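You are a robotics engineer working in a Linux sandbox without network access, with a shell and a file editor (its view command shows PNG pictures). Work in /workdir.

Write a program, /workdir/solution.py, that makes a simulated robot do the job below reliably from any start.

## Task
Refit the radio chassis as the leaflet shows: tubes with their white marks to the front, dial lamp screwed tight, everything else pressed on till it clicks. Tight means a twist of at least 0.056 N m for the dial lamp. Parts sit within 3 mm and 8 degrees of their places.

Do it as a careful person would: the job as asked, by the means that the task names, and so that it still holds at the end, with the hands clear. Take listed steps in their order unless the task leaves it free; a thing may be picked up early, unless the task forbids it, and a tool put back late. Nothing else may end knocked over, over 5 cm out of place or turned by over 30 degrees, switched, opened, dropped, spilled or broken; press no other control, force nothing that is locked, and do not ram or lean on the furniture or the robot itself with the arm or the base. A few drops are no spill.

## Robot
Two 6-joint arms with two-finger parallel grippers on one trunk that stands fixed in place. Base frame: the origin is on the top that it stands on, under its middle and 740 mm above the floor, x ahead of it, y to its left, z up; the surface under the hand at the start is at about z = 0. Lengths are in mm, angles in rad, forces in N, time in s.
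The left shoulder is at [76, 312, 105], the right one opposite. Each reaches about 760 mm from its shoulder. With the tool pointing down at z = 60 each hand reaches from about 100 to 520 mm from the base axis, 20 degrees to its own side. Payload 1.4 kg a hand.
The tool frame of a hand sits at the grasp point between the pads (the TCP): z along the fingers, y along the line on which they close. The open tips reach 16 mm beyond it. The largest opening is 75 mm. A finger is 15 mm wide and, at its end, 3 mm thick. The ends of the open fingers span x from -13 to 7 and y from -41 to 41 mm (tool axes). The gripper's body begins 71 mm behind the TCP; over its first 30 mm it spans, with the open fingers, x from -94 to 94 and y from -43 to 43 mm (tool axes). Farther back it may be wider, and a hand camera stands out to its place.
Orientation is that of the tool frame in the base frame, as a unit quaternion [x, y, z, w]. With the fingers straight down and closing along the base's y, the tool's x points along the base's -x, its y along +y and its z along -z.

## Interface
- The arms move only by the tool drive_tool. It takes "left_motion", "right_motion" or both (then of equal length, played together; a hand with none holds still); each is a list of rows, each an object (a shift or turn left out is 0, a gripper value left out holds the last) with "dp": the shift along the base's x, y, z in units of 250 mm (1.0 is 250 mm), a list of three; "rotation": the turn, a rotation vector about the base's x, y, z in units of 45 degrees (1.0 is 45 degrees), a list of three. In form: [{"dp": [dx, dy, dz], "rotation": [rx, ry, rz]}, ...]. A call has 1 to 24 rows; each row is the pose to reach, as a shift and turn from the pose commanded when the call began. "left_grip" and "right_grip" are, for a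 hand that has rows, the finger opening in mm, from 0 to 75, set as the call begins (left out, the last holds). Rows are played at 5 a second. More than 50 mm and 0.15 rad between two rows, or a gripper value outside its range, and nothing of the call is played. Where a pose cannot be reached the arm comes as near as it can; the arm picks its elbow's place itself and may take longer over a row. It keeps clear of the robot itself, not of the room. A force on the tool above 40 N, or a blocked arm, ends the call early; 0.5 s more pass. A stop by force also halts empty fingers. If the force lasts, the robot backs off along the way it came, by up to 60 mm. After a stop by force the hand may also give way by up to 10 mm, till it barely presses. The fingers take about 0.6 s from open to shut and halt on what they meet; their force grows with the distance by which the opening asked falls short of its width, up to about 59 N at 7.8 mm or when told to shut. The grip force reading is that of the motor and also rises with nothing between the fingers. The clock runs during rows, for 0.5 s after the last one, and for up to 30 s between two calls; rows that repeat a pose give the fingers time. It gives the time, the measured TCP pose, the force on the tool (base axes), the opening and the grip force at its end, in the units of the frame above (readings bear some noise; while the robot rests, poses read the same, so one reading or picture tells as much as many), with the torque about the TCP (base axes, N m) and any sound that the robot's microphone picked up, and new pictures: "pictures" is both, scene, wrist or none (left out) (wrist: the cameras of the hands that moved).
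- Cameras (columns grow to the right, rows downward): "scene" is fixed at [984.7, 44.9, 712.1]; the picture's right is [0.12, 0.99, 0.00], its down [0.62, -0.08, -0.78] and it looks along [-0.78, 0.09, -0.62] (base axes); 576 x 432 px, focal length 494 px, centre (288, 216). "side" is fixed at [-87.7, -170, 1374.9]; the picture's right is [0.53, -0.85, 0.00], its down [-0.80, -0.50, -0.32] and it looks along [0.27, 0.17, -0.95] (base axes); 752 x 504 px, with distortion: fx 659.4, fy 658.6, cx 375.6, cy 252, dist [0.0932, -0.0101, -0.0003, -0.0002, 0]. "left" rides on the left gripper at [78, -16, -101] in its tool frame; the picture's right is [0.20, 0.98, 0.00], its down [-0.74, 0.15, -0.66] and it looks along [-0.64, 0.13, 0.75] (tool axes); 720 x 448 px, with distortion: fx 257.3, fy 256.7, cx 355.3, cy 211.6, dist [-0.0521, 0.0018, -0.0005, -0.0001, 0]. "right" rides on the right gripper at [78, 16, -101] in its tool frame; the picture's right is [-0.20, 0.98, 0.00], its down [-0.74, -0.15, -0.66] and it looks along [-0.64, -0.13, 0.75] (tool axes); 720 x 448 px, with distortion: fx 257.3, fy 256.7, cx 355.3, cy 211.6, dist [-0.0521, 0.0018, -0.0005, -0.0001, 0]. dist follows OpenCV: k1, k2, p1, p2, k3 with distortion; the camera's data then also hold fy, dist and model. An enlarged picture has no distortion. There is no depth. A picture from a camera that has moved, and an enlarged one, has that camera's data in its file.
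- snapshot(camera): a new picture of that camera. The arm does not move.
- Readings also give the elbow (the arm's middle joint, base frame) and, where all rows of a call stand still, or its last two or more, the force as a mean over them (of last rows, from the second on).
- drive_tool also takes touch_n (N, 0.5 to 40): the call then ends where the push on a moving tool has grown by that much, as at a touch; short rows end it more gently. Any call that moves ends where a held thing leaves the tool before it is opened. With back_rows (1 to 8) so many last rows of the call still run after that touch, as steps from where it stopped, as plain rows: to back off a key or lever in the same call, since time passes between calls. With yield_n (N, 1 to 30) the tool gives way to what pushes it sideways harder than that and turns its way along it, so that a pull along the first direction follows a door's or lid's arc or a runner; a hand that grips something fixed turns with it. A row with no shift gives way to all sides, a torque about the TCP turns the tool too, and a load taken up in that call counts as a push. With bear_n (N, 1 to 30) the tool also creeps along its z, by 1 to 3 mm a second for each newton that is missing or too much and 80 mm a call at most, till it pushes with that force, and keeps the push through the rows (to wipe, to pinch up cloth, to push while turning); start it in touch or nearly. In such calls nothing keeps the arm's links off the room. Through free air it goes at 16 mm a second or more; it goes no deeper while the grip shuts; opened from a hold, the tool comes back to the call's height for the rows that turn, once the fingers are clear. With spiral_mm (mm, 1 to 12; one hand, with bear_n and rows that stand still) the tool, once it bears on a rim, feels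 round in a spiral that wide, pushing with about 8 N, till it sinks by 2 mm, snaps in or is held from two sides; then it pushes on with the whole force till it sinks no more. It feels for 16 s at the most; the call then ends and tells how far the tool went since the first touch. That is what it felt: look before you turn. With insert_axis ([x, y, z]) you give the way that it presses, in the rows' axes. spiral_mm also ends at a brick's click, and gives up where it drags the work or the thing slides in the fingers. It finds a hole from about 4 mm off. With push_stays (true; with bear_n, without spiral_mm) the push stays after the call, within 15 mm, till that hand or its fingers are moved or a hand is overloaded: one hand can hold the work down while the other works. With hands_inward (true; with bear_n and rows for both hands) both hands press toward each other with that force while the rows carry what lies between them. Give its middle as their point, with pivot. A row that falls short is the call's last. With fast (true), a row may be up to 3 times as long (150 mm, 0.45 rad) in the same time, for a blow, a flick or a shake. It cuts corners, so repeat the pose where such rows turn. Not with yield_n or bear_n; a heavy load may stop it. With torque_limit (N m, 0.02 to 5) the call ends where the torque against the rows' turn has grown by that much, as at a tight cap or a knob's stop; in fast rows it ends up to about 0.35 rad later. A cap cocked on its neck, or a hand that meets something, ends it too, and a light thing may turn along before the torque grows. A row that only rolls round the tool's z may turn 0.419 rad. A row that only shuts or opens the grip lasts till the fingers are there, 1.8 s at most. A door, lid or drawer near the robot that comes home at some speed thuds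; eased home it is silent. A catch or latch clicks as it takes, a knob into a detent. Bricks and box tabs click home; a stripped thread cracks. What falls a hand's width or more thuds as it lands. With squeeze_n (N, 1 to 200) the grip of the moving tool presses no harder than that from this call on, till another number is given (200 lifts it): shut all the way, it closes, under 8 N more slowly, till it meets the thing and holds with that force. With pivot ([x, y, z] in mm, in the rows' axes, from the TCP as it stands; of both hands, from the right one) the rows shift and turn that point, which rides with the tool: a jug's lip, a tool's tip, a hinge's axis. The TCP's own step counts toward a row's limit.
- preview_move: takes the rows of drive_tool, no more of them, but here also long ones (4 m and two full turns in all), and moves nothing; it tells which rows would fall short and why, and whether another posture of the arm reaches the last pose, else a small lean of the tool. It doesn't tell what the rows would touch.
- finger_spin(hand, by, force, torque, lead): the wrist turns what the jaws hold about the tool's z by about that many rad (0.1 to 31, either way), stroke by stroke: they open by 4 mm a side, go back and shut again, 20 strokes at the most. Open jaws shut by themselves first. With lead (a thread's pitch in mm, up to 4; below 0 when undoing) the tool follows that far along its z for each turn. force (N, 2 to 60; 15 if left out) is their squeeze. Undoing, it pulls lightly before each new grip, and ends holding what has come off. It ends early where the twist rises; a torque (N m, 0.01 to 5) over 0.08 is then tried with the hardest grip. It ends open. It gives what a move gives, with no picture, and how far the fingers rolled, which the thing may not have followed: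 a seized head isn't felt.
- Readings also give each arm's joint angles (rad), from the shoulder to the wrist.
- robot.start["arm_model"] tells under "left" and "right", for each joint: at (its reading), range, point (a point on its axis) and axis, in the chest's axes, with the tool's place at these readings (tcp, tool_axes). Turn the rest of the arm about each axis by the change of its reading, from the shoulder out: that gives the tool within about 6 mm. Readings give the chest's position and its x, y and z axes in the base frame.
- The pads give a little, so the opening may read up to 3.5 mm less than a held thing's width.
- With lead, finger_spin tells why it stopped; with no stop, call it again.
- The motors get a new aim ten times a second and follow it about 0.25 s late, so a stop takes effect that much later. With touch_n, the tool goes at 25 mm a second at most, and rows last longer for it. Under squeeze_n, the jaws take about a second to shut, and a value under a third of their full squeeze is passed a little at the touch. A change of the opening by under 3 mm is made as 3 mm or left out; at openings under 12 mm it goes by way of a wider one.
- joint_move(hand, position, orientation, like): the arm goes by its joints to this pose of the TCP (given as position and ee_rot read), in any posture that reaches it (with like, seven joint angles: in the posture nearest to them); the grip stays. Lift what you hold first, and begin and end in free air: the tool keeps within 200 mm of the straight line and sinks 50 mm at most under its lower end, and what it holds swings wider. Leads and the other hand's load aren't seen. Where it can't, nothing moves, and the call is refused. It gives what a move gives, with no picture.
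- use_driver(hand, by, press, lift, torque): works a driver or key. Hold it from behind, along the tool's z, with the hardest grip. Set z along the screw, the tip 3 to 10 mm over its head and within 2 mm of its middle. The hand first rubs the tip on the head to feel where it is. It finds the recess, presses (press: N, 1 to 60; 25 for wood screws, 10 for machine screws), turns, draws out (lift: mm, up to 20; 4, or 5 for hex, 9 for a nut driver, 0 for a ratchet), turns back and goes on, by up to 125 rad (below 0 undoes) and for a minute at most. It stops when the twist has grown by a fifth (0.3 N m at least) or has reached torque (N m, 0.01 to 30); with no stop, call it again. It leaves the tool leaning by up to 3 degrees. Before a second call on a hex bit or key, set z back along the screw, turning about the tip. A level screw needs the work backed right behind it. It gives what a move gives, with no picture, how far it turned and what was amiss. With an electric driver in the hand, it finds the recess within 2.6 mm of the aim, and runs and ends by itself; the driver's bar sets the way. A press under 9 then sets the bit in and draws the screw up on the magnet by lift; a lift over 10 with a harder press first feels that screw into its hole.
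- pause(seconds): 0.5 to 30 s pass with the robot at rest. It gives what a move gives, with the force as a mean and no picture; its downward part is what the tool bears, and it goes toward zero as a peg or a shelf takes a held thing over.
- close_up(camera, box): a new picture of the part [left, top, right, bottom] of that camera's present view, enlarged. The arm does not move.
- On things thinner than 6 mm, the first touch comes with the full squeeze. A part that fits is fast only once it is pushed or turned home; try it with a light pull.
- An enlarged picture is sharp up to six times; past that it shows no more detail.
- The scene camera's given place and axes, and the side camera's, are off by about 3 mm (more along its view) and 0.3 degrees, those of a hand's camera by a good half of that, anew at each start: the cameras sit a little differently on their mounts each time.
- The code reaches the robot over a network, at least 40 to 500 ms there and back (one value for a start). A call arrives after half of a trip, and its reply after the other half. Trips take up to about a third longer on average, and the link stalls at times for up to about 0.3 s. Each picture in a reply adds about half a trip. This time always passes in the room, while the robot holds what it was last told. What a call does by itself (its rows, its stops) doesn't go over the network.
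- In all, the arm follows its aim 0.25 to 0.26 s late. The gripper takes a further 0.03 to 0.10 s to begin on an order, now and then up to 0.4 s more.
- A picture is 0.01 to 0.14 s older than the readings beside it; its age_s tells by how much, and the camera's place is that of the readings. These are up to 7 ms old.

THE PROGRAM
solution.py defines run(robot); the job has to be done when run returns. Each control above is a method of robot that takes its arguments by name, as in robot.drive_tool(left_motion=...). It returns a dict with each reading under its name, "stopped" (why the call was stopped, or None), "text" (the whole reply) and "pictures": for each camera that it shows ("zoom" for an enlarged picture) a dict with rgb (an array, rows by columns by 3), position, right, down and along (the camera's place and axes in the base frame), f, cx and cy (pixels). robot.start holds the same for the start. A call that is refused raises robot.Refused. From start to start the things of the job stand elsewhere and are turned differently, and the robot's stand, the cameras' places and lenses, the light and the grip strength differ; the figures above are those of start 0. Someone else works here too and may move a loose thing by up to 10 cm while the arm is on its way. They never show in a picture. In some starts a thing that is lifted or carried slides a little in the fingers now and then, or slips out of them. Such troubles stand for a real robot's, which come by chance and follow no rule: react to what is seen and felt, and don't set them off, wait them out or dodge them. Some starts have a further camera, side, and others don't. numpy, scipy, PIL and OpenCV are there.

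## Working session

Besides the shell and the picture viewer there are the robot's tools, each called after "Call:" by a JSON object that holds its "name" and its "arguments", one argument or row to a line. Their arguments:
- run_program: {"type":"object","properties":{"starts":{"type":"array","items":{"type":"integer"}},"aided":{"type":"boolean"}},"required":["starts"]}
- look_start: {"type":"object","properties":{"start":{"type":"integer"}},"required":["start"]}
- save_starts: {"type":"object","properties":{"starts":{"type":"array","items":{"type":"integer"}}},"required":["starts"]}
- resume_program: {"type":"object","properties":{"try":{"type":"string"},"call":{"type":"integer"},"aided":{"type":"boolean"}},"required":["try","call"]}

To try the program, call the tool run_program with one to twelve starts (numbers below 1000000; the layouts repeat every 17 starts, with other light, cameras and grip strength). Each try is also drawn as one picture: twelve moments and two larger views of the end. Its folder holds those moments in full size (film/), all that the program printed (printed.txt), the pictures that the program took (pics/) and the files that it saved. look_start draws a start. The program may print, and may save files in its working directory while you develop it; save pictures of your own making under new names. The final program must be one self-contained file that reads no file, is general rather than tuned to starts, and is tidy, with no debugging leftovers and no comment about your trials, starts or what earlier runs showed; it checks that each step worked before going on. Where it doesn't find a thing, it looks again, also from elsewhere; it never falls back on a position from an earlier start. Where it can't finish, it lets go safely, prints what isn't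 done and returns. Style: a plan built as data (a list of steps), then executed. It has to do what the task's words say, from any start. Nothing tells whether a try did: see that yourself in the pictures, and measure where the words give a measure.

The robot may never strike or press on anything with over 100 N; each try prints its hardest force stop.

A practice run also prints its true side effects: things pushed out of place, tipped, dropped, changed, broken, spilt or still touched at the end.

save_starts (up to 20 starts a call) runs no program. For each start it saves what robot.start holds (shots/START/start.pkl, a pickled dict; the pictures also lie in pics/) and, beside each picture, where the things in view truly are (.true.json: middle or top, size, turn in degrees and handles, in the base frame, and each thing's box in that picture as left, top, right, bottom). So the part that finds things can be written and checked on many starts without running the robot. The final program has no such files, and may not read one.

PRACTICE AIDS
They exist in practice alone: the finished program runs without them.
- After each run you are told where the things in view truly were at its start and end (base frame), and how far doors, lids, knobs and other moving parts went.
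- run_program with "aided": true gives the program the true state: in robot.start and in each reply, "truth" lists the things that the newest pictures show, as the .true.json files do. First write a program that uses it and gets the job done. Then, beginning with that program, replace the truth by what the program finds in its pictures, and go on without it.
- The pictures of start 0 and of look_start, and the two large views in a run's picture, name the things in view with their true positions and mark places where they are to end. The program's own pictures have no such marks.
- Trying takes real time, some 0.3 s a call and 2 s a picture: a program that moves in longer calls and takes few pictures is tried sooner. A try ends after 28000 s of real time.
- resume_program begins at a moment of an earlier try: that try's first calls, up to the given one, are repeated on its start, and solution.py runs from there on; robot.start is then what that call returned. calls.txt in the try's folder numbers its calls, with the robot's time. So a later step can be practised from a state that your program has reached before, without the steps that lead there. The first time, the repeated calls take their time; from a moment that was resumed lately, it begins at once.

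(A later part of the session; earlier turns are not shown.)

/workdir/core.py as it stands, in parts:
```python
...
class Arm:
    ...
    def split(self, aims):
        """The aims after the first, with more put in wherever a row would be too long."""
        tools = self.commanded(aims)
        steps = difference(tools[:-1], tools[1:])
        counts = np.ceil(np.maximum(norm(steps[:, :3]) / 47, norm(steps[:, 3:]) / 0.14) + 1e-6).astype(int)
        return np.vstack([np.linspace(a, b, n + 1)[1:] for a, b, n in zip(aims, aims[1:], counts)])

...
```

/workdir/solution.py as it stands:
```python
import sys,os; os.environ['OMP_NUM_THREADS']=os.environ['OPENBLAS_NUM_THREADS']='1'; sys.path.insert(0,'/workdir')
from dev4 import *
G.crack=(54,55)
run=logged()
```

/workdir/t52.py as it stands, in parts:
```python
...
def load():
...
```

```bash
cd /workdir; grep -vE "^ *[0-9]+ +[0-9]+ +(look|grip)" runs/022_start62/log.txt | awk '$1>=380 && $1<=600 || /Setback/' | cut -c1-210 | head -120
```

```text
Setback in 'screw the dial lamp tight': stopped in row 8 (left hand): the held thing left the tool; the commanded pose is now the measured one.
Setback in 'screw the dial lamp tight': stopped in row 14 (left hand): the held thing left the tool; the commanded pose is now the measured one.
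 380  877       fit black q0.66 n91 [ 0.1 -0.3 -0. ] [0.1 0.  0. ] T[1. 1. 0.] z44 tilt 0 yaw 10.0
 382  880       fit black q0.66 n91 [-0.1  0.  -0. ] [ 0.1 -0.  -0. ] T[1. 1. 0.] z44 tilt 0 yaw 10.0
 384  881       fit black q0.67 n91 [-0.1  0.  -0. ] [ 0.1 -0.  -0. ] T[1. 1. 0.] z44 tilt 0 yaw 10.0
 386  884       fit black q0.70 n53 [ 0.1 -0.1 -0. ] [ 0.1 -0.   0. ] T[1. 0. 0.] z44 tilt 0 yaw 10.0
 387  886 DELIVER real 1619 cpu 63
 389  888       fit black q0.61 n53 [ 0.2  0.1 -0.3] [ 0.1 -0.2  0. ] T[ 1. -0.  0.] z122 tilt 0 yaw 1.0
 392  891       fit black q0.63 n106 [ 0.3  0.2 -0.4] [ 0.1 -0.2  0. ] T[ 0. -0.  1.] z98 tilt 0 yaw 1.0
 395  895     hover 60.5 [ 0.6 -0.2 15.9] [-0.4 -0.1  0.1] miss 0.2 T[-0.  0.  1.] z98 tilt 1 yaw 1.0
 397  899     press 6 [-1.1  0.4  6.2] [-0.   1.1  0.2] F [2.4 0.2 7.8] w 24.6 T[ 1. -0.  1.] z88 tilt 1 yaw 1.0
 398  901     press 12 [-0.8  0.7  4.1] [-0.1  0.4  0.2] F [ 0.5  0.3 12.2] w 24.6 T[ 1. -1.  1.] z86 tilt 1 yaw 1.0
 399  902    [drive_tool] heard: snap
 399  902     press 18 [-0.7 -0.   0.2] [-0.1  0.4  0.1] F [-1.4  0.8 16.2] w 24.6 T[1. 0. 1.] z82 tilt 0 yaw 1.0
 401  904       fit black q0.61 n106 [ 0.3  0.3 -0.3] [ 0.2 -0.2 -0. ] T[ 1. -0.  1.] z82 tilt 0 yaw 1.0
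 404  908       fit black q0.59 n91 [-0.5  0.2 -0.1] [-0. -0.  0.] T[ 1. -0.  1.] z82 tilt 0 yaw 1.0
 404  908   plan black@[345. 473.  44.] lean 0  left  h48 pitch   30 -> SEAT [420.   6.  49.] lean 0 cost 0.5  q [ 37.   7.  23. -45.  24.  56.] | [-43.  31. -17. -35. -20. -40.] 0.1s
 409  920   again True [1.04, 0.0, 0.68, 0.0, 0.0, 0.74] black@[345. 472.  44.] lean 0 turned 0 T[1. 1. 0.] z44 tilt 0 yaw -25.0
 409  920   mark -24.1 sure 1.10 T[1. 1. 0.] z44 tilt 0 yaw -25.0
 409  920   plan black@[345. 472.  44.] lean 0 insp left  h48 pitch   30 -> SEAT [420.   6.  49.] lean 0 cost 0.5  q [ 37.   7.  23. -44.  25.  57.] | [-43.  31. -17. -35. -20. -40.] 0.1s
 409  920 TAKE real 1694 cpu 64
 413  929       fit black q0.66 n91 [-0.2 -0.1 -0. ] [-0.1 -0.1 -0. ] T[2. 1. 0.] z44 tilt 0 yaw -25.0
 415  931       fit black q0.67 n89 [ 0.1 -0.1 -0. ] [ 0.  -0.1  0. ] T[1. 1. 0.] z44 tilt 0 yaw -25.0
 417  933       fit black q0.66 n57 [ 0.5  0.7 -0. ] [-0.  -0.1  0. ] T[1. 0. 0.] z44 tilt 0 yaw -24.0
 418  935 DELIVER real 1717 cpu 65
 420  941       fit black q0.68 n59 [ 0.8  0.  -0.7] [ 0.1 -0.6  0. ] T[-1. -0.  1.] z122 tilt 1 yaw 0.0
 423  944       fit black q0.64 n118 [ 0.9  0.1 -0.8] [ 0.1 -0.6 -0. ] T[-0. -0.  0.] z97 tilt 1 yaw 0.0
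 429  951     hover 60.5 [-0.5 -0.3 14.7] [ 0.1 -0.2  0. ] miss 0.8 T[-0. -0.  1.] z97 tilt 1 yaw 0.0
 431  955     press 6 [-0.1 -0.2  5.6] [ 0.6 -0.  -0.1] F [ 1.8 -1.3  6.5] w 24.6 T[0. 0. 1.] z88 tilt 1 yaw 0.0
 432  956     press 12 [ 0.9 -0.8  5.1] [ 0.3 -0.4 -0.2] F [ 0.8 -2.  13. ] w 24.6 T[-0.  1. -0.] z86 tilt 1 yaw 0.0
 433  958    [drive_tool] heard: snap
 433  958     press 18 [-0.  -1.   0.7] [ 0.4 -0.2 -0.2] F [ 0.3 -0.5 17.9] w 24.6 T[0. 1. 0.] z82 tilt 1 yaw 0.0
 435  960       fit black q0.62 n118 [ 0.6  0.1 -0.7] [ 0.1 -0.4 -0. ] T[ 0. -0.  1.] z82 tilt 1 yaw 0.0
 438  964       fit black q0.67 n91 [ 0.1 -0.1  0.2] [0.1 0.  0. ] T[ 0. -0.  1.] z82 tilt 1 yaw 0.0
 438  964   plan small@[422. 343.  54.] lean 0  left  h54 pitch   20 -> SEAT [354. -22.  49.] lean 0 cost 0.1  q [  8.  16.  10. -40.  12.  35.] | [-47.  29. -17. -31.  -0.  -4.] 0.1s
 438  964   plan small@[421. 408.  54.] lean 0  left  h54 pitch   20 -> SEAT [354. -22.  49.] lean 0 cost 0.2  q [ 13.  23.  -1. -26. -20. -77.] | [-47.  29. -17. -31.  -0.  -4.] 0.1s
 442  971   again True [0.56, 0.36, 0.0, 0.0, 0.0] small@[423. 343.  53.] lean 0 turned 0 T[ 0.  0. -0.] z53 tilt 0 yaw -15.0
 442  971   mark -14.1 sure 1.54 T[ 0.  0. -0.] z53 tilt 0 yaw -15.0
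 442  971   plan small@[421. 408.  54.] lean 0  left  h54 pitch   20 -> SEAT [354. -22.  49.] lean 0 cost 0.1  q [ 16.  17.   9. -43.   5.  15.] | [-47.  29. -17. -31.  -0.  -3.] 0.1s
 442  971   plan small@[423. 343.  53.] lean 0 insp left  h54 pitch   20 -> SEAT [354. -22.  49.] lean 0 cost 0.1  q [  8.  19.   4. -30.  18.  66.] | [-47.  29. -17. -31.  -0.  -3.] 0.1s
 442  971 TAKE real 1788 cpu 67
 445  978       fit small q0.69 n81 [-0.7  0.8  0. ] [-0.  0. -0.] T[ 1. -1. -0.] z53 tilt 0 yaw -15.0
 447  981       fit small q0.66 n85 [-0.7 -0.4 -0. ] [-0.  -0.1  0. ] T[ 1. -0. -0.] z53 tilt 0 yaw -15.0
 449  983       fit small q0.62 n85 [ 0.3  0.  -0. ] [-0.  -0.1 -0. ] T[ 1. -0. -0.] z53 tilt 0 yaw -15.0
 451  985       fit small q0.63 n46 [ 0.2 -0.  -0. ] [-0.1 -0.   0. ] T[ 1. -0. -0.] z53 tilt 0 yaw -15.0
 452  987 DELIVER real 1814 cpu 67
 454  992       fit small q0.53 n46 [ 0.2 -0.   0. ] [-0.1 -0.2  0. ] T[ 1.  0. -1.] z147 tilt 1 yaw 0.0
 457  995       fit small q0.56 n92 [ 0.4 -0.3 -0.3] [-0.3 -0.3  0. ] T[ 1. -0. -1.] z104 tilt 1 yaw 0.0
 463 1003     hover 60.5 [-0.7  0.4 14.9] [ 0.3  0.2 -0.1] miss 1.1 T[ 2. -0. -1.] z104 tilt 1 yaw 0.0
 465 1006     press 6 [ 0.6 -0.1  8.2] [ 0.4  0.3 -0. ] F [ 1.  -1.8  6.7] w 27.3 T[ 0. -1. -2.] z97 tilt 1 yaw 0.0
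 466 1008     press 12 [ 0.8 -0.7  6.7] [ 0.   0.  -0.1] F [ 0.3 -1.1 13.3] w 27.3 T[ 0.  1. -2.] z95 tilt 1 yaw 0.0
 467 1010     press 12 [ 0.1 -0.8  6.4] [-0.3 -0.   3.8] F [ 1.7 -1.7 13.7] w 27.3 T[ 1.  1. -2.] z95 tilt 1 yaw 4.0
 468 1012    [drive_tool] heard: snap
 468 1012     press 18 [-1.  -2.8  3. ] [-0.3  0.   3.7] F [-2.2  0.8 17.1] w 27.3 T[ 2.  3. -3.] z91 tilt 1 yaw 4.0
 470 1013       fit small q0.58 n92 [ 0.3 -0.3 -0.5] [-0.3 -0.3  0. ] T[ 1. -0. -1.] z91 tilt 1 yaw 4.0
 473 1017       fit small q0.63 n79 [0.2 0.5 1.1] [-0.  0.  0.] T[ 1. -0. -1.] z91 tilt 1 yaw 1.0
 473 1017   plan small@[421. 408.  54.] lean 0  left  h54 pitch   20 -> SEAT [419. 116.  49.] lean 0 cost 0.2  q [ 13.  23.  -1. -26. -20. -77.] | [-26.  23.  -8. -30.  11.  31.] 0.1s
 477 1025   again True [0.61, 0.42, 0.0, 0.33, 0.0] small@[421. 408.  54.] lean 0 turned 0 T[ 1.  0. -1.] z53 tilt 0 yaw 20.0
 477 1025   mark 19.8 sure 1.50 T[ 1.  0. -1.] z53 tilt 0 yaw 20.0
 477 1025   plan small@[421. 408.  54.] lean 0 insp left  h54 pitch   20 -> SEAT [419. 116.  49.] lean 0 cost 0.1  q [ 16.  17.   9. -44.   3.  10.] | [-28.  21.  -6. -34.  -4. -13.] 0.1s
 477 1025 TAKE real 1887 cpu 69
 480 1029       fit small q0.66 n81 [-0.1 -0.1 -0. ] [-0. -0. -0.] T[ 1.  0. -1.] z53 tilt 0 yaw 20.0
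 482 1032       fit small q0.65 n82 [-0.2  0.4 -0. ] [ 0.  -0.1 -0. ] T[ 1. -0. -1.] z53 tilt 0 yaw 20.0
 484 1034       fit small q0.64 n79 [-0.  -0.1 -0. ] [ 0.  -0.1 -0. ] T[ 1. -0. -1.] z53 tilt 0 yaw 20.0
 486 1036       fit small q0.60 n45 [ 0.   0.2 -0. ] [-0.  -0.1 -0. ] T[ 1. -0. -1.] z53 tilt 0 yaw 20.0
 487 1038 DELIVER real 1908 cpu 70
 489 1042       fit small q0.63 n45 [-0.1 -0.3 -0.3] [-0.1  0.   0. ] T[-0.  0.  0.] z146 tilt 0 yaw 1.0
 492 1046       fit small q0.59 n90 [-0.  -0.3 -0.4] [-0.  -0.1  0. ] T[ 0. -0.  0.] z105 tilt 1 yaw 1.0
 498 1053     hover 60.5 [-0.6  0.7 15.2] [ 0.3  0.8 -0.2] miss 1.2 T[ 0.  1. -1.] z105 tilt 1 yaw 1.0
 500 1056     press 6 [ 1.3 -1.   7.7] [-0.2  0.4 -0.2] F [ 2.8 -1.6  7.4] w 27.0 T[-0.  0. -1.] z97 tilt 1 yaw 1.0
 501 1058     press 12 [ 0.8 -1.7  5.9] [-0.4  0.  -0.3] F [ 1.8 -0.7 14.1] w 27.0 T[ 0.  2. -1.] z95 tilt 0 yaw 1.0
 502 1060    [drive_tool] heard: snap
 502 1060     press 18 [ 1.7 -0.8  1.9] [-0.4 -0.1 -0.2] F [ 0.9 -0.8 19.5] w 27.0 T[-1.  1. -1.] z91 tilt 0 yaw 1.0
 504 1062       fit small q0.55 n90 [ 0.3 -0.2 -0.9] [-0.1 -0.3  0. ] T[1. 0. 1.] z91 tilt 0 yaw 1.0
 507 1065       fit small q0.57 n81 [ 0.1 -0.1  0.9] [ 0.1 -0.  -0. ] T[ 0.  1. -0.] z91 tilt 0 yaw 1.0
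 507 1065   plan large@[421. 473.  67.] lean 0  left  h70 pitch   20 -> SEAT [418. 176.  49.] lean 0 cost 0.1  q [ 26.  23.  -4. -33.  12.  38.] | [-19.  16.  -2. -32.  -2.  -5.] 0.0s
 511 1073   again True [0.62, 0.61, 0.0, 0.0, 0.0] large@[420. 473.  67.] lean 0 turned 0 T[ 1.  0. -0.] z67 tilt 0 yaw 0.0
 511 1073   mark -0.5 sure 1.37 T[ 1.  0. -0.] z67 tilt 0 yaw 0.0
 511 1073   plan large@[420. 473.  67.] lean 0 insp left  h70 pitch   20 -> SEAT [418. 176.  49.] lean 0 cost 0.1  q [ 26.  23.  -4. -33.  12.  40.] | [-19.  16.  -2. -32.  -2.  -5.] 0.1s
 511 1073 TAKE real 1982 cpu 72
 514 1077       fit large q0.66 n91 [-0.1  0.1  0. ] [0. 0. 0.] T[ 2.  0. -0.] z67 tilt 0 yaw 0.0
 516 1080       fit large q0.66 n103 [-0.2  0.2 -0. ] [ 0.1 -0.1  0. ] T[ 2.  0. -0.] z67 tilt 0 yaw 0.0
 518 1082       fit large q0.65 n73 [ 0.5  0.1 -0. ] [-0.1  0.  -0. ] T[ 1. -0. -0.] z67 tilt 0 yaw 0.0
 519 1085 DELIVER real 2004 cpu 72
 521 1088       fit large q0.64 n75 [ 0.  -0.3 -0.9] [-0.2 -0.1  0. ] T[0. 0. 1.] z167 tilt 1 yaw 1.0
 524 1092       fit large q0.61 n150 [ 0.2 -0.3 -1.1] [-0.2 -0.2  0. ] T[1. 0. 0.] z120 tilt 1 yaw 1.0
 530 1099     hover 60.5 [-0.9 -1.4 16. ] [ 0.1  0.4 -0.2] miss 1.8 T[1. 1. 0.] z120 tilt 1 yaw 1.0
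 532 1103     press 6 [-0.5 -0.4  7.1] [ 0.4  0.7 -0.2] F [ 2.5 -1.1  7.3] w 42.3 T[ 0.  0. -0.] z111 tilt 1 yaw 1.0
 533 1104     press 12 [-0.3 -0.6  5.7] [ 0.3  0.3 -0.2] F [ 1.1 -1.3 12.7] w 42.3 T[ 1.  0. -1.] z109 tilt 1 yaw 1.0
 534 1106    [drive_tool] heard: snap
 534 1106     press 18 [-0.2 -0.5  1. ] [ 0.2  0.1 -0.3] F [ 0.2 -0.7 17.1] w 42.3 T[-0.  0. -0.] z105 tilt 0 yaw 1.0
 536 1108       fit large q0.57 n150 [-0.1 -0.1  0.2] [0.  0.1 0. ] T[ 0. -0. -1.] z105 tilt 0 yaw 1.0
 539 1112       fit large q0.52 n91 [0.3 0.3 1.7] [-0. -0.  0.] T[-1. -1. -1.] z105 tilt 0 yaw 1.0
 539 1112   plan cover@[ 428. -261.   28.] lean 90  right h42 pitch  -90 -> rest [ 382. -231.   27.] lean 90 cost 9.8  q [  6.  33.  -7. -24.  -1.  -8.] | [ 11.  18.  16. -31.  -1. -57.] 2.6s
 539 1112   plan cover@[169.  20.  18.] lean 90  right h50 pitch  -50 -> rest [130.  20.   0.] lean 0 cost 5.5  q [ 70.  -9.  54. -83.   1.   2.] | [ 47.  14.  39. -54. -51.  92.] 0.5s
 545 1131   again True [1.06, 1.06, 0.99, 0.0, 0.0, 0.99] cover@[168.  20.  19.] lean 89 turned 1 T[ 0. -0. -1.] z18 tilt 90 yaw 257.0
 545 1131   plan cover@[ 428. -261.   28.] lean 90  right h42 pitch  -90 -> rest [ 382. -231.   27.] lean 90 cost 9.6  q [  6.  33.  -7. -24.  -1.  -8.] | [ 11.  18.  16. -32.  -1. -57.] 2.7s
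 545 1131   plan cover@[168.  20.  19.] lean 89 insp right h50 pitch  -50 -> rest [130.  20.   0.] lean 0 cost 5.3  q [ 70.  -9.  53. -82.   1.   1.] | [ 47.  14.  40. -54. -51.  92.] 0.4s
 545 1131 TAKE real 2098 cpu 80
 548 1140       fit cover q0.79 n88 [ 0.2 -0.7  0.1] [ 0.1 -0.   0.2] T[-0.  0. -1.] z18 tilt 90 yaw 257.0
 550 1142       fit cover q0.73 n78 [-1.6 -1.8  0. ] [ 0.2 -0.1 -0.2] T[ 2.  2. -1.] z18 tilt 90 yaw 257.0
 552 1144       fit cover q0.73 n79 [0.1 0.2 0. ] [ 0.1 -0.  -0. ] T[ 1.  2. -1.] z18 tilt 90 yaw 257.0
 554 1146       fit cover q0.67 n77 [ 0.5 -1.1 -0. ] [ 0.1 -0.   0.2] T[ 1.  3. -0.] z18 tilt 90 yaw 257.0
 556 1148       fit cover q0.71 n46 [-1.  -0.8  0. ] [ 0.  -0.  -0.8] T[ 3.  5. -0.] z18 tilt 90 yaw 255.0
 557 1150 DELIVER real 2127 cpu 81
 560 1157       fit cover q0.80 n47 [-0.3  0.1  0.8] [ 0. -0.  0.] T[-1.  0. -8.] z63 tilt 2 yaw 48.0
 563 1160       fit cover q0.81 n91 [-0.4 -0.   0.9] [ 0.  -0.1  0. ] T[-1. -0. -7.] z32 tilt 2 yaw 48.0
 563 1160     hover 3.0 [ 1.5 -1.3  7.7] [-1.  -0.3 -0.2] miss 2.6 T[-1. -0. -7.] z32 tilt 2 yaw 48.0
 565 1164     press 2 [-0.4  0.6  7.6] [-0.2  1.5 -0.4] F [ 1.9 -1.   6.5] w 34.8 T[-2. -1. -8.] z31 tilt 0 yaw 48.0
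 567 1166       fit cover q0.80 n90 [-0.3 -0.1  0.9] [-0.  -0.1  0. ] T[-1. -0. -7.] z31 tilt 0 yaw 48.0
 569 1168       fit cover q0.80 n92 [-0.3 -0.1  1. ] [ 0.  -0.1  0. ] T[-1. -0. -7.] z33 tilt 1 yaw 48.0
 569 1168     hover 3.0 [-0.8  0.3  8.9] [0.1 0.2 0.1] miss 2.5 T[-1. -0. -7.] z33 tilt 1 yaw 48.0
 571 1172     press 2 [-3.5  2.1  7.3] [ 0.4  2.3 -0. ] F [ 1.4 -0.8  5.6] w 34.8 T[-2.  0. -7.] z31 tilt 1 yaw 48.0
 573 1174       fit cover q0.80 n90 [-0.3 -0.1  0.9] [-0.1 -0.1  0. ] T[-1.  1. -7.] z31 tilt 1 yaw 48.0
 575 1176       fit cover q0.79 n93 [-0.3 -0.2  1. ] [-0.1 -0.1  0. ] T[-1.  0. -7.] z32 tilt 1 yaw 48.0
 575 1176     hover 3.0 [1.3 0.3 8. ] [ 0.1  0.2 -0. ] miss 1.0 T[-1.  0. -7.] z32 tilt 1 yaw 48.0
 577 1180     press 2 [-2.   2.5  7. ] [ 0.7  2.5 -0.1] F [ 1.9 -0.9  4. ] w 34.8 T[-2.  0. -7.] z31 tilt 2 yaw 48.0
 579 1181       fit cover q0.79 n94 [-0.3 -0.2  1. ] [-0.  -0.1  0. ] T[-1.  0. -8.] z31 tilt 2 yaw 48.0
 581 1183       fit cover q0.79 n94 [-0.3 -0.1  1. ] [-0.  -0.1  0. ] T[-1.  0. -7.] z33 tilt 1 yaw 48.0
 581 1183     hover 3.0 [-1.   0.6  9. ] [0.2 0.1 0.1] miss 2.6 T[-1.  0. -7.] z33 tilt 1 yaw 48.0
```

```bash
cd /workdir; f(){ grep -vE "^ *[0-9]+ +[0-9]+ +(look)" runs/022_start$1/log.txt | awk -v a=$2 -v b=$3 '/^ *[0-9]+ +[0-9]+ /{n=$1} n>=a && n<=b' | grep -vE "${4:-zzzz}" | cut -c1-${5:-170}; }; declare -f f > fn.sh; echo 51; f 51 186 215; echo 62; f 62 150 345 "fit lamp|grip" 130
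```

```text
51
 186  431     grip 37 -> 36.6
 189  438       fit lamp q0.59 n38 [-0.1  0.1 -0. ] [ 0.  0. -0.] T[ 0.  0. -1.] z75 tilt 0 yaw 168.0
 191  440       fit lamp q0.68 n38 [ 0.2 -0.1 -0. ] [ 0.  0. -0.] T[-0.  0. -1.] z75 tilt 0 yaw 168.0
 191  440     stroke 0.137 T[-0.  0. -1.] z75 tilt 0 yaw 168.0
 192  444     grip 0 -> 15.5
 194  452    [drive_tool] stopped in row 16 (left hand): the held thing left the tool; the commanded pose is now the measured one
Setback in 'screw the dial lamp tight': stopped in row 16 (left hand): the held thing left the tool; the commanded pose is now the measured one.
 195  453 RECOVER real 853 cpu 51
 197  455     grip 14 -> 13.9
 202  464       fit lamp q0.74 n37 [ 0.1 -0.2 -0. ] [0. 0. 0.] T[-0.  0. -1.] z75 tilt 0 yaw 168.0
 204  467       fit lamp q0.74 n38 [-0.   0.3 -0. ] [ 0.  0. -0.] T[-0.  0. -1.] z75 tilt 0 yaw 168.0
 208  480     grip 37 -> 36.9
 211  488       fit lamp q0.70 n37 [-0.2  0.1 -0. ] [ 0.  0. -0.] T[-0.  0. -1.] z75 tilt 0 yaw 168.0
 213  489       fit lamp q0.72 n38 [ 0.1 -0.1 -0. ] [ 0.  0. -0.] T[-0.  0. -1.] z75 tilt 0 yaw 168.0
 213  489     stroke 0.030 T[-0.  0. -1.] z75 tilt 0 yaw 168.0
 214  493     grip 0 -> 15.5
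62
 151  311     stroke 0.037 T[-1. -4.  4.] z80 tilt 0 yaw -89.0
 159  335     stroke 0.043 T[-1. -2.  3.] z79 tilt 0 yaw 91.0
 169  361     stroke 0.007 T[-1. -2.  2.] z78 tilt 0 yaw -90.0
 179  387     stroke 0.053 T[-1. -1.  1.] z77 tilt 0 yaw 91.0
 189  413     stroke 0.023 T[-1. -1.  0.] z76 tilt 0 yaw -88.0
 199  439     stroke 0.037 T[-1. -0.  0.] z76 tilt 0 yaw 92.0
 207  463     stroke 0.077 T[-0.  0. -1.] z75 tilt 0 yaw -86.0
 217  489     stroke 0.130 T[-0.  0. -1.] z75 tilt 0 yaw -89.0
 220  499    [drive_tool] stopped in row 8 (left hand): the held thing left the tool; the commanded pose is now the measured one
Setback in 'screw the dial lamp tight': stopped in row 8 (left hand): the held thing left the tool; the commanded pose is now the 
 221  500 RECOVER real 934 cpu 57
 238  533     stroke 0.047 T[-0.  1. -1.] z75 tilt 0 yaw -89.0
 246  558     stroke 0.130 T[-0.  1. -1.] z75 tilt 0 yaw -89.0
 256  584     stroke 0.127 T[-0.  0. -1.] z75 tilt 0 yaw -89.0
 266  610     stroke 0.113 T[-0.  1. -1.] z75 tilt 0 yaw -89.0
 276  635     stroke 0.153 T[-0.  1. -1.] z75 tilt 0 yaw -89.0
 284  659     stroke 0.120 T[-0.  0. -1.] z75 tilt 0 yaw -89.0
 294  685     stroke 0.143 T[-0.  0. -1.] z75 tilt 0 yaw -89.0
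 306  713     stroke 0.123 T[-0.  1. -1.] z75 tilt 0 yaw -89.0
 314  737     stroke 0.127 T[-0.  0. -1.] z75 tilt 0 yaw -89.0
 327  767     stroke 0.127 T[ 1.  0. -1.] z75 tilt 0 yaw -89.0
 330  778    [drive_tool] stopped in row 14 (left hand): the held thing left the tool; the commanded pose is now the measured one
Setback in 'screw the dial lamp tight': stopped in row 14 (left hand): the held thing left the tool; the commanded pose is now the
 331  779 RECOVER real 1467 cpu 59
```

```bash
cd /workdir; . ./fn.sh; echo 65; f 65 470 500; echo 79; f 79 412 445
```

```text
65
 473  884       fit cover q0.61 n76 [ 0.9 -0.2  0.1] [ 0.1  0.  -0.6] T[-4.  0.  0.] z27 tilt 90 yaw 112.0
 475  886       fit cover q0.45 n54 [0.6 2.7 0.1] [ 0.1  0.  -0.7] T[-4. -2.  0.] z27 tilt 90 yaw 112.0
 477  887       fit cover q0.44 n53 [-0.8  1.8  0.1] [ 0.   0.  -0.2] T[-3. -4.  0.] z27 tilt 90 yaw 112.0
 478  889     grip 0 -> 34.3
 479  889       fit cover q0.66 n32 [ 1.2 -0.6  0. ] [ 0.1  0.  -0.3] T[-3. -3.  0.] z27 tilt 90 yaw 111.0
 480  891    [drive_tool] stopped in row 6 (right hand): the held thing left the tool; the commanded pose is now the measured one
Setback in 'press on coil cover 2 of 2': stopped in row 6 (right hand): the held thing left the tool; the commanded pose is now the measured one.
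 481  892 RECOVER real 1753 cpu 79
 483  894     grip 14 -> 13.9
 484  896   MISSING cover 1
 486  900   found cover@[ 368. -131.   27.] lean 82 T[-2. -2.  0.] z27 tilt 90 yaw 122.0
 486  900   plan cover@[ 368. -131.   27.] lean 82  right h42 pitch  -90 -> rest [ 382. -131.   27.] lean 90 cost 9.8  q [ 20.  22.  12. -32.  -7.  77.] | [ 28.  22.  10.
 492  917   confirms False q0.16 n167 shield@[ 305. -133.   29.] lean 90 T[-40.  20.  -0.] z29 tilt 90 yaw 63.0
 492  917   again True [1.01, 1.11, 1.01, 0.0, 0.0, 1.01] cover@[ 369. -133.   27.] lean 90 turned 171 T[-3.  0.  0.] z27 tilt 90 yaw 122.0
 492  917   MISSING shield 1
 495  927   found shield@[ 268. -114.   29.] lean 88 T[-3.  1.  0.] z29 tilt 90 yaw 63.0
 495  927   plan cover@[ 369. -133.   27.] lean 90 insp right h42 pitch  -50 -> rest [390. -40.   9.] lean 0 cost 9.2  q [  15.   27.    6.  -19.  -36. -112.] | [ 17.  32
 495  927 TAKE real 1800 cpu 89
 499  940       fit cover q0.76 n87 [ 2.2 -1.3  0.1] [ 0.1  0.1 -0.4] T[-5.  1.  0.] z27 tilt 90 yaw 122.0
79
 412  780   again True [1.04, 1.04, 0.98, 0.75, 0.0, 0.98] cover@[148.  19.  18.] lean 89 turned 1 T[-0. -1. -0.] z18 tilt 90 yaw 66.0
 412  780   plan cover@[ 417. -267.   30.] lean 90  right h42 pitch  -90 -> rest [ 382. -231.   27.] lean 90 cost 9.8  q [  6.  33.  -7. -24.  -1.  -8.] | [ 12.  20.  13.
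 412  780   plan cover@[148.  19.  18.] lean 89 insp right h50 pitch  -50 -> rest [ 170. -160.    0.] lean 0 cost 5.4  q [ 73.  -9.  53. -82.   2.   3.] | [ -4.   0.  58.
 412  780 TAKE real 1479 cpu 79
 415  788       fit cover q0.72 n88 [ 0.4 -0.2  0. ] [ 0.1 -0.   0. ] T[-1. -1. -0.] z18 tilt 90 yaw 66.0
 417  791       fit cover q0.62 n78 [ 0.5 -1.2  0. ] [ 0.1 -0.  -0.3] T[-1.  0. -0.] z18 tilt 90 yaw 66.0
 418  792     grip 0 -> 34.3
 419  792       fit cover q0.64 n47 [-1.  -1.8  0. ] [ 0.1 -0.1 -0.1] T[ 0.  2. -0.] z18 tilt 90 yaw 66.0
 420  795 DELIVER real 1497 cpu 80
 422  803    [drive_tool] stopped in row 9 (right hand): the held thing left the tool; the commanded pose is now the measured one
 423  804    [joint_move] stopped (right hand): the held thing left the tool; the commanded pose is now the measured one
Setback in 'press on coil cover 1 of 2': stopped in row 9 (right hand): the held thing left the tool; the commanded pose is now the measured one.
 423  804 RECOVER real 1511 cpu 80
 425  806     grip 14 -> 14.0
 426  808   MISSING cover 1
 429  817   found cover@[ 156. -161.   31.] lean 0 T[ 1. -2. -0.] z31 tilt 0 yaw 3.0
 429  817   plan cover@[ 417. -267.   30.] lean 90  right h42 pitch  -90 -> rest [ 382. -231.   27.] lean 90 cost 9.6  q [  6.  33.  -7. -24.  -1.  -8.] | [ 12.  20.  13.
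 429  817   plan cover@[ 156. -161.   31.] lean 0  left  h42 pitch   20 -> SEAT [409.  54.  49.] lean 0 cost 0.2  q [-77.  39. -21. -34. -10. -32.] | [-33.  28. -15. -32.
 434  833   again True [0.98, 0.98, 0.75, 0.0, 0.0] cover@[ 156. -162.   31.] lean 0 turned 0 T[ 1. -2. -0.] z31 tilt 0 yaw 3.0
 434  833   plan cover@[ 417. -267.   30.] lean 90  right h42 pitch  -90 -> rest [ 382. -231.   27.] lean 90 cost 9.7  q [  6.  33.  -7. -24.  -1.  -8.] | [ 12.  20.  13.
 434  833   plan cover@[ 156. -162.   31.] lean 0 insp left  h42 pitch   20 -> SEAT [409.  54.  49.] lean 0 cost 0.2  q [-77.  38. -21. -34. -10. -32.] | [-33.  28. -14. 
 434  833 TAKE real 1544 cpu 86
 439  848       fit cover q0.78 n89 [ 0.6 -0.7  0. ] [ 0.  0. -0.] T[ 1. -1. -0.] z31 tilt 0 yaw 3.0
 441  851       fit cover q0.77 n89 [0.1 0.1 0. ] [-0.   0.1  0. ] T[ 0. -1. -0.] z31 tilt 0 yaw 3.0
 443  853       fit cover q0.76 n89 [-0.1  0.1  0. ] [-0.   0.1 -0. ] T[ 1. -1. -0.] z31 tilt 0 yaw 3.0
 444  854     grip 0 -> 34.3
 445  854       fit cover q0.79 n56 [-0.7 -0.8  0. ] [ 0.1 -0.  -0. ] T[ 1. -1. -0.] z31 tilt 0 yaw 2.0
```

```bash
cd /workdir; cat t78.py; cat > t82.py <<'E'
import pickle,sys,numpy as np
L=pickle.load(open('runs/%s/log.pkl'%sys.argv[1],'rb')); a,b=map(int,sys.argv[2:4])
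for e in L:
    if a<=e['n']<=b and e['control']=='drive_tool':
        s=e['state']; side='left' if 'left_motion' in e['args'] else 'right'
        T=[t for t in s.get('truth',[]) if 'lamp' in t['name']]
        print(e['n'],len(e['args'][side+'_motion']),e['args'].get(side+'_grip'),e['args'].get('squeeze_n'),'w',s[side+'_grip_width'],'gf',s[side+'_gripper_force'],'pos',s[side+'_position'],'F',s[side+'_ft_force'],'tq',s[side+'_ft_torque'][2],T and (T[0]['centre'],T[0]['yaw']))
E
python3 t82.py 022_start62 208 222; python3 t82.py 022_start62 257 332 | grep -vE " w (3[0-9])"
```

```text
import pickle,sys,numpy as np
np.set_printoptions(precision=2,suppress=True,linewidth=200)
for s in sys.argv[1:]:
    L=pickle.load(open('runs/%s/log.pkl'%s,'rb')); print(s)
    idx=[i for i,l in enumerate(L) if l['args'].get('squeeze_n',200)<100]
    for i in idx[4:]:
        side='left' if 'left_motion' in L[i]['args'] else 'right'
        g=lambda l,k:l['state'][side+'_'+k]
        print('  ',L[i]['n'],'w',[g(l,'grip_width') for l in L[i:i+4]],'gf',[g(l,'gripper_force') for l in L[i:i+4]],'tz',[g(l,'ft_torque')[2] for l in L[i:i+4]],'F',*[np.array(g(l,'ft_force')) for l in L[i+1:i+4]])
208 5 0.0 12 w 15.6 gf 13.6 pos [349.0, 188.4, 89.5] F [2.9, -1.8, 0.6] tq -0.03 ([347.0, 186.0, 75.0], -176.0)
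209 16 None None w 15.6 gf 13.5 pos [351.3, 188.2, 91.1] F [-2.7, 0.0, -0.4] tq 0.14 ([347.0, 186.0, 75.0], -179.0)
210 16 None None w 15.6 gf 13.1 pos [349.3, 185.1, 91.7] F [2.0, -1.6, 1.7] tq 0.12 ([347.0, 186.0, 75.0], -179.0)
211 16 None None w 15.6 gf 13.7 pos [347.3, 187.3, 90.7] F [2.8, -1.4, 2.3] tq 0.13 ([347.0, 186.0, 75.0], -179.0)
212 2 37.0 None w 36.6 gf 0.1 pos [347.0, 187.1, 89.9] F [3.8, -1.0, 1.1] tq 0.01 ([347.0, 186.0, 75.0], -179.0)
213 24 None None w 36.6 gf 0.0 pos [348.0, 186.8, 91.8] F [3.7, -0.5, 0.8] tq -0.03 ([347.0, 186.0, 75.0], -179.0)
214 6 None None w 36.6 gf 0.2 pos [349.2, 185.7, 90.5] F [3.3, -2.0, 0.1] tq 0.02 ([347.0, 186.0, 75.0], -179.0)
216 3 None None w 36.6 gf 0.2 pos [348.9, 189.0, 91.3] F [1.8, -1.8, 0.4] tq -0.05 ([347.0, 186.0, 75.0], -179.0)
218 5 0.0 12 w 15.6 gf 14.0 pos [349.2, 190.1, 90.7] F [2.7, -2.1, 1.1] tq 0.0 ([347.0, 186.0, 75.0], -179.0)
219 16 None None w 15.3 gf 12.8 pos [354.1, 189.5, 92.3] F [-1.6, 1.7, -0.6] tq 0.11 ([347.0, 186.0, 75.0], -179.0)
220 16 None None w 0.0 gf 0.1 pos [360.2, 185.0, 93.4] F [-1.9, 1.5, -2.0] tq 0.01 ([347.0, 186.0, 75.0], -179.0)
257 5 0.0 15 w 15.9 gf 14.6 pos [348.3, 188.2, 90.9] F [1.9, -1.9, -0.3] tq -0.04 ([347.0, 186.0, 75.0], -179.0)
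258 16 None None w 15.6 gf 14.2 pos [350.1, 187.0, 91.9] F [-3.0, 1.3, -0.3] tq 0.12 ([347.0, 186.0, 75.0], -179.0)
259 16 None None w 15.6 gf 13.6 pos [347.7, 188.1, 91.8] F [2.7, -0.8, 1.2] tq 0.12 ([347.0, 186.0, 75.0], -179.0)
260 16 None None w 15.6 gf 13.7 pos [348.5, 190.4, 90.3] F [1.9, -0.5, 2.3] tq 0.1 ([347.0, 186.0, 75.0], -179.0)
267 5 0.0 18 w 15.6 gf 16.3 pos [348.2, 188.0, 90.3] F [3.3, -2.0, 0.1] tq 0.03 ([347.0, 186.0, 75.0], -179.0)
268 16 None None w 15.6 gf 16.6 pos [348.0, 186.9, 91.2] F [-3.7, 1.0, 0.1] tq 0.13 ([347.0, 186.0, 75.0], -179.0)
269 16 None None w 15.6 gf 16.6 pos [348.5, 184.7, 91.1] F [2.8, -2.3, 2.4] tq 0.13 ([347.0, 186.0, 75.0], -179.0)
270 16 None None w 15.6 gf 16.4 pos [346.6, 188.7, 89.7] F [0.3, -2.3, 2.3] tq 0.2 ([347.0, 186.0, 75.0], -179.0)
277 5 0.0 18 w 15.6 gf 16.2 pos [349.0, 188.7, 92.0] F [0.2, -1.7, -0.9] tq -0.03 ([347.0, 186.0, 75.0], -179.0)
278 16 None None w 15.6 gf 16.8 pos [347.7, 187.1, 92.7] F [-4.5, 1.2, 0.0] tq 0.11 ([347.0, 186.0, 75.0], -179.0)
279 16 None None w 15.6 gf 16.1 pos [347.4, 188.2, 93.0] F [3.1, -1.5, 2.4] tq 0.15 ([347.0, 186.0, 75.0], -179.0)
280 16 None None w 15.6 gf 16.4 pos [346.8, 188.6, 91.6] F [2.0, -1.1, 1.8] tq 0.1 ([347.0, 186.0, 75.0], -179.0)
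285 5 0.0 21 w 15.6 gf 16.9 pos [348.6, 188.0, 90.2] F [3.0, -0.6, 0.6] tq -0.04 ([347.0, 186.0, 75.0], -179.0)
286 16 None None w 15.6 gf 17.0 pos [347.3, 186.9, 91.1] F [-3.1, 0.0, -0.5] tq 0.13 ([347.0, 186.0, 75.0], -179.0)
287 16 None None w 15.6 gf 16.8 pos [347.7, 187.4, 91.1] F [3.8, -0.8, 3.3] tq 0.15 ([347.0, 186.0, 75.0], -179.0)
288 16 None None w 15.6 gf 17.4 pos [348.3, 190.2, 89.8] F [0.8, -1.3, 2.2] tq 0.15 ([347.0, 186.0, 75.0], -179.0)
295 5 0.0 21 w 15.6 gf 17.0 pos [347.9, 187.9, 89.9] F [2.5, -1.5, 0.1] tq 0.01 ([347.0, 186.0, 75.0], -179.0)
296 16 None None w 15.6 gf 17.3 pos [347.6, 186.9, 90.6] F [-3.6, 1.6, -0.2] tq 0.14 ([347.0, 186.0, 75.0], -179.0)
297 16 None None w 15.6 gf 16.6 pos [348.3, 185.8, 90.5] F [3.0, -2.7, 2.2] tq 0.09 ([347.0, 186.0, 75.0], -179.0)
298 16 None None w 15.6 gf 17.1 pos [347.5, 189.4, 89.4] F [2.0, -1.3, 0.4] tq 0.14 ([347.0, 186.0, 75.0], -179.0)
307 5 0.0 21 w 15.6 gf 16.5 pos [347.5, 187.1, 91.0] F [3.3, -1.4, 1.1] tq 0.04 ([347.0, 186.0, 75.0], -179.0)
308 16 None None w 15.6 gf 17.7 pos [348.0, 187.0, 91.9] F [-2.0, 0.5, 0.2] tq 0.14 ([347.0, 186.0, 75.0], -179.0)
309 16 None None w 15.6 gf 17.1 pos [347.5, 187.8, 91.8] F [3.8, -1.9, 2.9] tq 0.12 ([347.0, 186.0, 75.0], -179.0)
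310 16 None None w 15.6 gf 17.1 pos [348.1, 190.0, 90.5] F [2.1, -1.1, 1.2] tq 0.12 ([347.0, 186.0, 75.0], -179.0)
315 5 0.0 21 w 15.6 gf 17.4 pos [349.2, 188.3, 90.7] F [2.9, -2.6, 0.6] tq -0.01 ([347.0, 186.0, 75.0], -179.0)
316 16 None None w 15.6 gf 17.6 pos [347.6, 187.3, 91.9] F [-3.3, 0.7, -0.4] tq 0.14 ([348.0, 186.0, 75.0], -179.0)
317 16 None None w 15.6 gf 17.6 pos [347.6, 187.8, 91.9] F [1.8, 0.2, -0.2] tq 0.1 ([348.0, 186.0, 75.0], -179.0)
318 16 None None w 15.6 gf 17.1 pos [347.9, 189.8, 90.6] F [2.3, -0.4, 1.2] tq 0.14 ([348.0, 186.0, 75.0], -179.0)
328 5 0.0 21 w 15.6 gf 17.1 pos [350.4, 189.2, 92.4] F [-1.6, -0.5, -0.2] tq -0.01 ([348.0, 186.0, 75.0], -179.0)
329 16 None None w 15.6 gf 17.2 pos [354.3, 185.4, 93.4] F [-2.9, 1.5, 0.0] tq 0.11 ([348.0, 186.0, 75.0], -179.0)
330 16 None None w 0.0 gf 2.3 pos [353.9, 176.0, 92.6] F [-1.1, -0.2, 0.0] tq -0.05 ([348.0, 186.0, 75.0], -179.0)
```

```bash
cd /workdir; for s in 54 55 58 63 67 65 59; do echo -n "$s: "; grep " stroke " runs/022_start$s/log.txt | awk '{printf "%s@%s(%ss) ",$4,$1,$2}'; echo; done; . ./fn.sh; f 67 118 135 zzz 120; sed -n 125,132p runs/022_start67/calls.txt | cut -c1-150
```

```text
54: 0.047@72(150s) 0.053@84(176s) 0.053@96(203s) 0.030@106(228s) 0.057@118(254s) 0.047@128(279s) 0.087@138(304s) 0.147@148(329s) 0.123@156(353s) 0.133@166(378s) 0.127@176(403s) 0.123@189(430s) 0.167@201(457s) 0.160@209(480s) 
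55: 0.047@129(292s) 0.037@141(322s) 0.067@151(351s) 0.060@161(379s) 0.053@171(407s) 0.050@181(435s) 0.100@191(464s) 0.147@201(492s) 0.130@211(520s) 0.133@221(548s) 0.137@231(576s) 
58: 0.023@90(185s) 0.047@100(210s) 0.077@110(234s) 0.027@118(257s) 0.083@128(282s) 0.050@138(306s) 0.083@148(331s) 0.217@158(356s) 0.180@168(380s) 
63: 0.037@106(229s) 0.063@116(253s) 0.053@126(277s) 0.027@138(303s) 0.053@148(327s) 0.060@158(351s) 0.043@168(376s) 0.113@178(400s) 0.117@190(425s) 0.123@203(451s) 0.097@213(475s) 0.117@226(502s) 0.160@236(525s) 0.153@248(550s) 
67: 0.063@72(153s) 0.040@82(178s) 0.043@92(203s) 0.057@105(230s) 0.047@115(254s) 0.037@125(279s) 0.047@133(302s) 0.167@143(327s) 0.220@153(351s) 
65: 0.040@73(159s) 0.040@85(184s) 0.030@95(209s) 0.023@107(234s) 0.047@117(259s) 0.053@127(283s) 0.050@139(308s) 0.100@149(333s) 0.100@161(358s) 0.117@173(385s) 0.107@185(410s) 0.113@195(435s) 0.127@205(459s) 0.130@215(484s) 
59: 0.037@102(255s) 0.060@112(279s) 0.060@124(305s) 0.053@137(333s) 0.067@147(356s) 0.057@157(380s) 0.053@167(404s) 0.070@177(428s) 0.167@190(456s) 0.147@202(482s) 
 120  270     grip 37 -> 36.7
 123  277       fit lamp q0.66 n38 [-0.  -0.1 -0. ] [0. 0. 0.] T[-0. -0.  0.] z76 tilt 0 yaw 189.0
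 125  279       fit lamp q0.70 n38 [-0.1  0.1  0. ] [ 0. -0. -0.] T[-0. -0.  0.] z76 tilt 0 yaw 189.0
 125  279     stroke 0.037 T[-0. -0.  0.] z76 tilt 0 yaw 189.0
 126  282     grip 0 -> 15.7
 130  295     grip 37 -> 36.7
 133  302       fit lamp q0.55 n38 [-0.  -0.3 -0. ] [ 0.  0. -0.] T[ 0. -0. -1.] z75 tilt 0 yaw 16.0
 133  302     stroke 0.047 T[ 0. -0. -1.] z75 tilt 0 yaw 16.0
 134  305     grip 0 -> 15.7
125 278.9 s snapshot
126 282.0 s drive_tool
127 285.9 s drive_tool
128 289.7 s drive_tool
129 293.5 s drive_tool
130 294.8 s drive_tool
131 300.2 s drive_tool
132 302.1 s drive_tool
```

```bash
cd /workdir; cat > cracksol.py <<'E'
import numpy as np
def run(robot):
    r=robot.start
    side=min(('left','right'),key=lambda s:r[s+'_position'][2])
    def go(angles,**k):
        rows=[{'rotation':[0,0,a/45]} for a in angles]
        if 'grip' in k: k[side+'_grip']=k.pop('grip')
        return robot.drive_tool(**{side+'_motion':rows},**k)
    def extra(r): return [l for l in r['text'].split('\n') if 'heard' in l or 'stopped' in l]
    for sq in (12,20,28,36,45,55,200,200):
        r=go([0]*5,grip=0,squeeze_n=sq); q0=r[side+'_joint angles'][6]; out=[]
        for i in range(4):
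            r=go([-4,-8,-12,-12,-12]); out.append('%.2f/%.3f%s'%(r[side+'_ft_torque'][2],(12*(i+1)*np.pi/180-abs(r[side+'_joint angles'][6]-q0))*10,extra(r) or ''))
        T=[t for t in r.get('truth',[]) if 'lamp' in t['name']]
        print(sq,'gf',r[side+'_gripper_force'],'w',r[side+'_grip_width'],*out,T and (T[0]['centre'],T[0]['yaw']))
        go([0,0],grip=37); go([8,16,24,32,40,48,48])
E
cp solution.py devsol_last.py; cp cracksol.py solution.py; sed -n 150,156p runs/022_start67/calls.txt
```

```text
150 350.0 s drive_tool
151 350.1 s snapshot
152 351.4 s drive_tool
153 351.5 s snapshot
154 353.5 s drive_tool
155 358.4 s drive_tool
156 358.4 s snapshot
```

Call:
{"name": "resume_program", "arguments": {
  "try": "022_start67",
  "call": 153,
  "aided": true
}}

```text
start 67: the program ran to its end; ended at 450 s after 56 calls; force stops 0; side effects: none; picture: runs/023_start67/film.png
truly, at the start (base frame, mm): radio chassis middle [369.0, 42.0, 57.0], turned -90.0 degrees; large glass tube middle [431.0, 412.0, 67.0], turned -90.0 degrees; small glass tube middle [431.0, 347.0, 53.0], turned -70.0 degrees; small glass tube middle [431.0, 282.0, 53.0], turned -105.0 degrees; black metal tube middle [356.0, 412.0, 44.0], turned -115.0 degrees; black metal tube middle [356.0, 347.0, 44.0], turned -80.0 degrees; silver tube shield middle [422.0, -210.0, 29.0], turned 30.0 degrees; silver tube shield middle [452.0, -348.0, 29.0], turned 16.0 degrees; copper coil cover middle [344.0, -210.0, 27.0], turned -26.0 degrees; copper coil cover middle [260.0, -199.0, 27.0], turned 84.0 degrees; cream knob middle [384.0, -357.0, 19.0], turned 69.0 degrees; cream knob middle [148.0, -280.0, 10.0], turned -6.0 degrees; cream knob middle [203.0, -373.0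, 10.0], turned 32.0 degrees; dial lamp middle [281.0, 322.0, 33.0], turned -90.0 degrees; brown felt board middle [357.0, 42.0, 13.0], turned -90.0 degrees; radio leaflet middle [612.0, -31.0, 133.0], turned -88.0 degrees
truly, at the end (base frame, mm): radio chassis middle [368.0, 43.0, 57.0], turned -90.0 degrees; large glass tube middle [431.0, 412.0, 67.0], turned -90.0 degrees; small glass tube middle [431.0, 347.0, 53.0], turned -70.0 degrees; small glass tube middle [431.0, 282.0, 53.0], turned -105.0 degrees; black metal tube middle [356.0, 412.0, 44.0], turned -115.0 degrees; black metal tube middle [356.0, 347.0, 44.0], turned -80.0 degrees; silver tube shield middle [422.0, -210.0, 29.0], turned 30.0 degrees; silver tube shield middle [452.0, -348.0, 29.0], turned 16.0 degrees; copper coil cover middle [343.0, -210.0, 27.0], turned -26.0 degrees; copper coil cover middle [260.0, -198.0, 27.0], turned 84.0 degrees; cream knob middle [383.0, -357.0, 19.0], turned 69.0 degrees; cream knob middle [148.0, -280.0, 10.0], turned -6.0 degrees; cream knob middle [203.0, -373.0, 10.0], turned 32.0 degrees; dial lamp middle [356.0, 128.0, 75.0], turned -153.0 degrees; brown felt board middle [357.0, 42.0, 13.0], turned -90.0 degrees; radio leaflet middle [612.0, -31.0, 133.0], turned -88.0 degrees
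12 gf 11.8 w 15.7 0.14/0.474 0.11/0.579 0.17/0.843 0.13/0.948 ([357.0, 127.0, 75.0], -153.0)
20 gf 16.5 w 14.8 0.19/0.484 0.18/0.569 0.11/0.643 0.13/0.908 ([357.0, 127.0, 75.0], -153.0)
28 gf 24.2 w 13.7 0.32/0.624 0.24/0.699 0.13/0.713 0.00/0.768 ([357.0, 127.0, 75.0], -153.0)
36 gf 31.0 w 14.3 0.39/0.704 0.30/0.739 0.19/0.783 0.20/1.028 ([357.0, 127.0, 75.0], -154.0)
45 gf 34.8 w 14.3 0.49/0.754 0.35/0.839 0.22/0.803 0.25/1.048 ([356.0, 127.0, 75.0], -154.0)
55 gf 55.0 w 14.3 0.67/0.904 0.50/0.959 0.73/1.293 0.42/1.148 ([356.0, 128.0, 75.0], -154.0)
200 gf 54.9 w 14.8 0.64/0.984 0.50/0.969 0.77/1.413 0.36/1.188 ([356.0, 128.0, 75.0], -154.0)
200 gf 55.2 w 15.1 0.63/0.824 0.53/0.879 0.76/1.293 0.40/1.088 ([356.0, 128.0, 75.0], -154.0)
```

```bash
cd /workdir; cat > solution.py <<'E'
import numpy as np
def run(robot):
    r=robot.start
    side=min(('left','right'),key=lambda s:r[s+'_position'][2])
    def go(angles,**k):
        rows=[{'rotation':[0,0,a/45]} for a in angles]
        if 'grip' in k: k[side+'_grip']=k.pop('grip')
        return robot.drive_tool(**{side+'_motion':rows},**k)
    tz=lambda r:r[side+'_ft_torque'][2]
    print('pause .5',[tz(robot.pause(seconds=.5)) for _ in range(8)])
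    print('pause 2',[tz(robot.pause(seconds=2)) for _ in range(8)])
    print('rows 8',[tz(go([0]*8)) for _ in range(8)])
    for sq in (12,24,24,30):
        r=go([0]*5,grip=0,squeeze_n=sq); g=r[side+'_gripper_force']
        r=go([-4,-8,-12,-16,-20,-24,-24]); a=[tz(r)]+[tz(robot.pause(seconds=1)) for _ in range(4)]
        r=go([-4,-8,-12,-16,-20,-24,-24]); b=[tz(r)]+[tz(robot.pause(seconds=1)) for _ in range(4)]
        print(sq,g,a,b,r[side+'_grip_width'])
        go([0,0],grip=37); go([8,16,24,32,40,48,48])
    print(r['text'][-700:])
E
```

```text
(no output)
```

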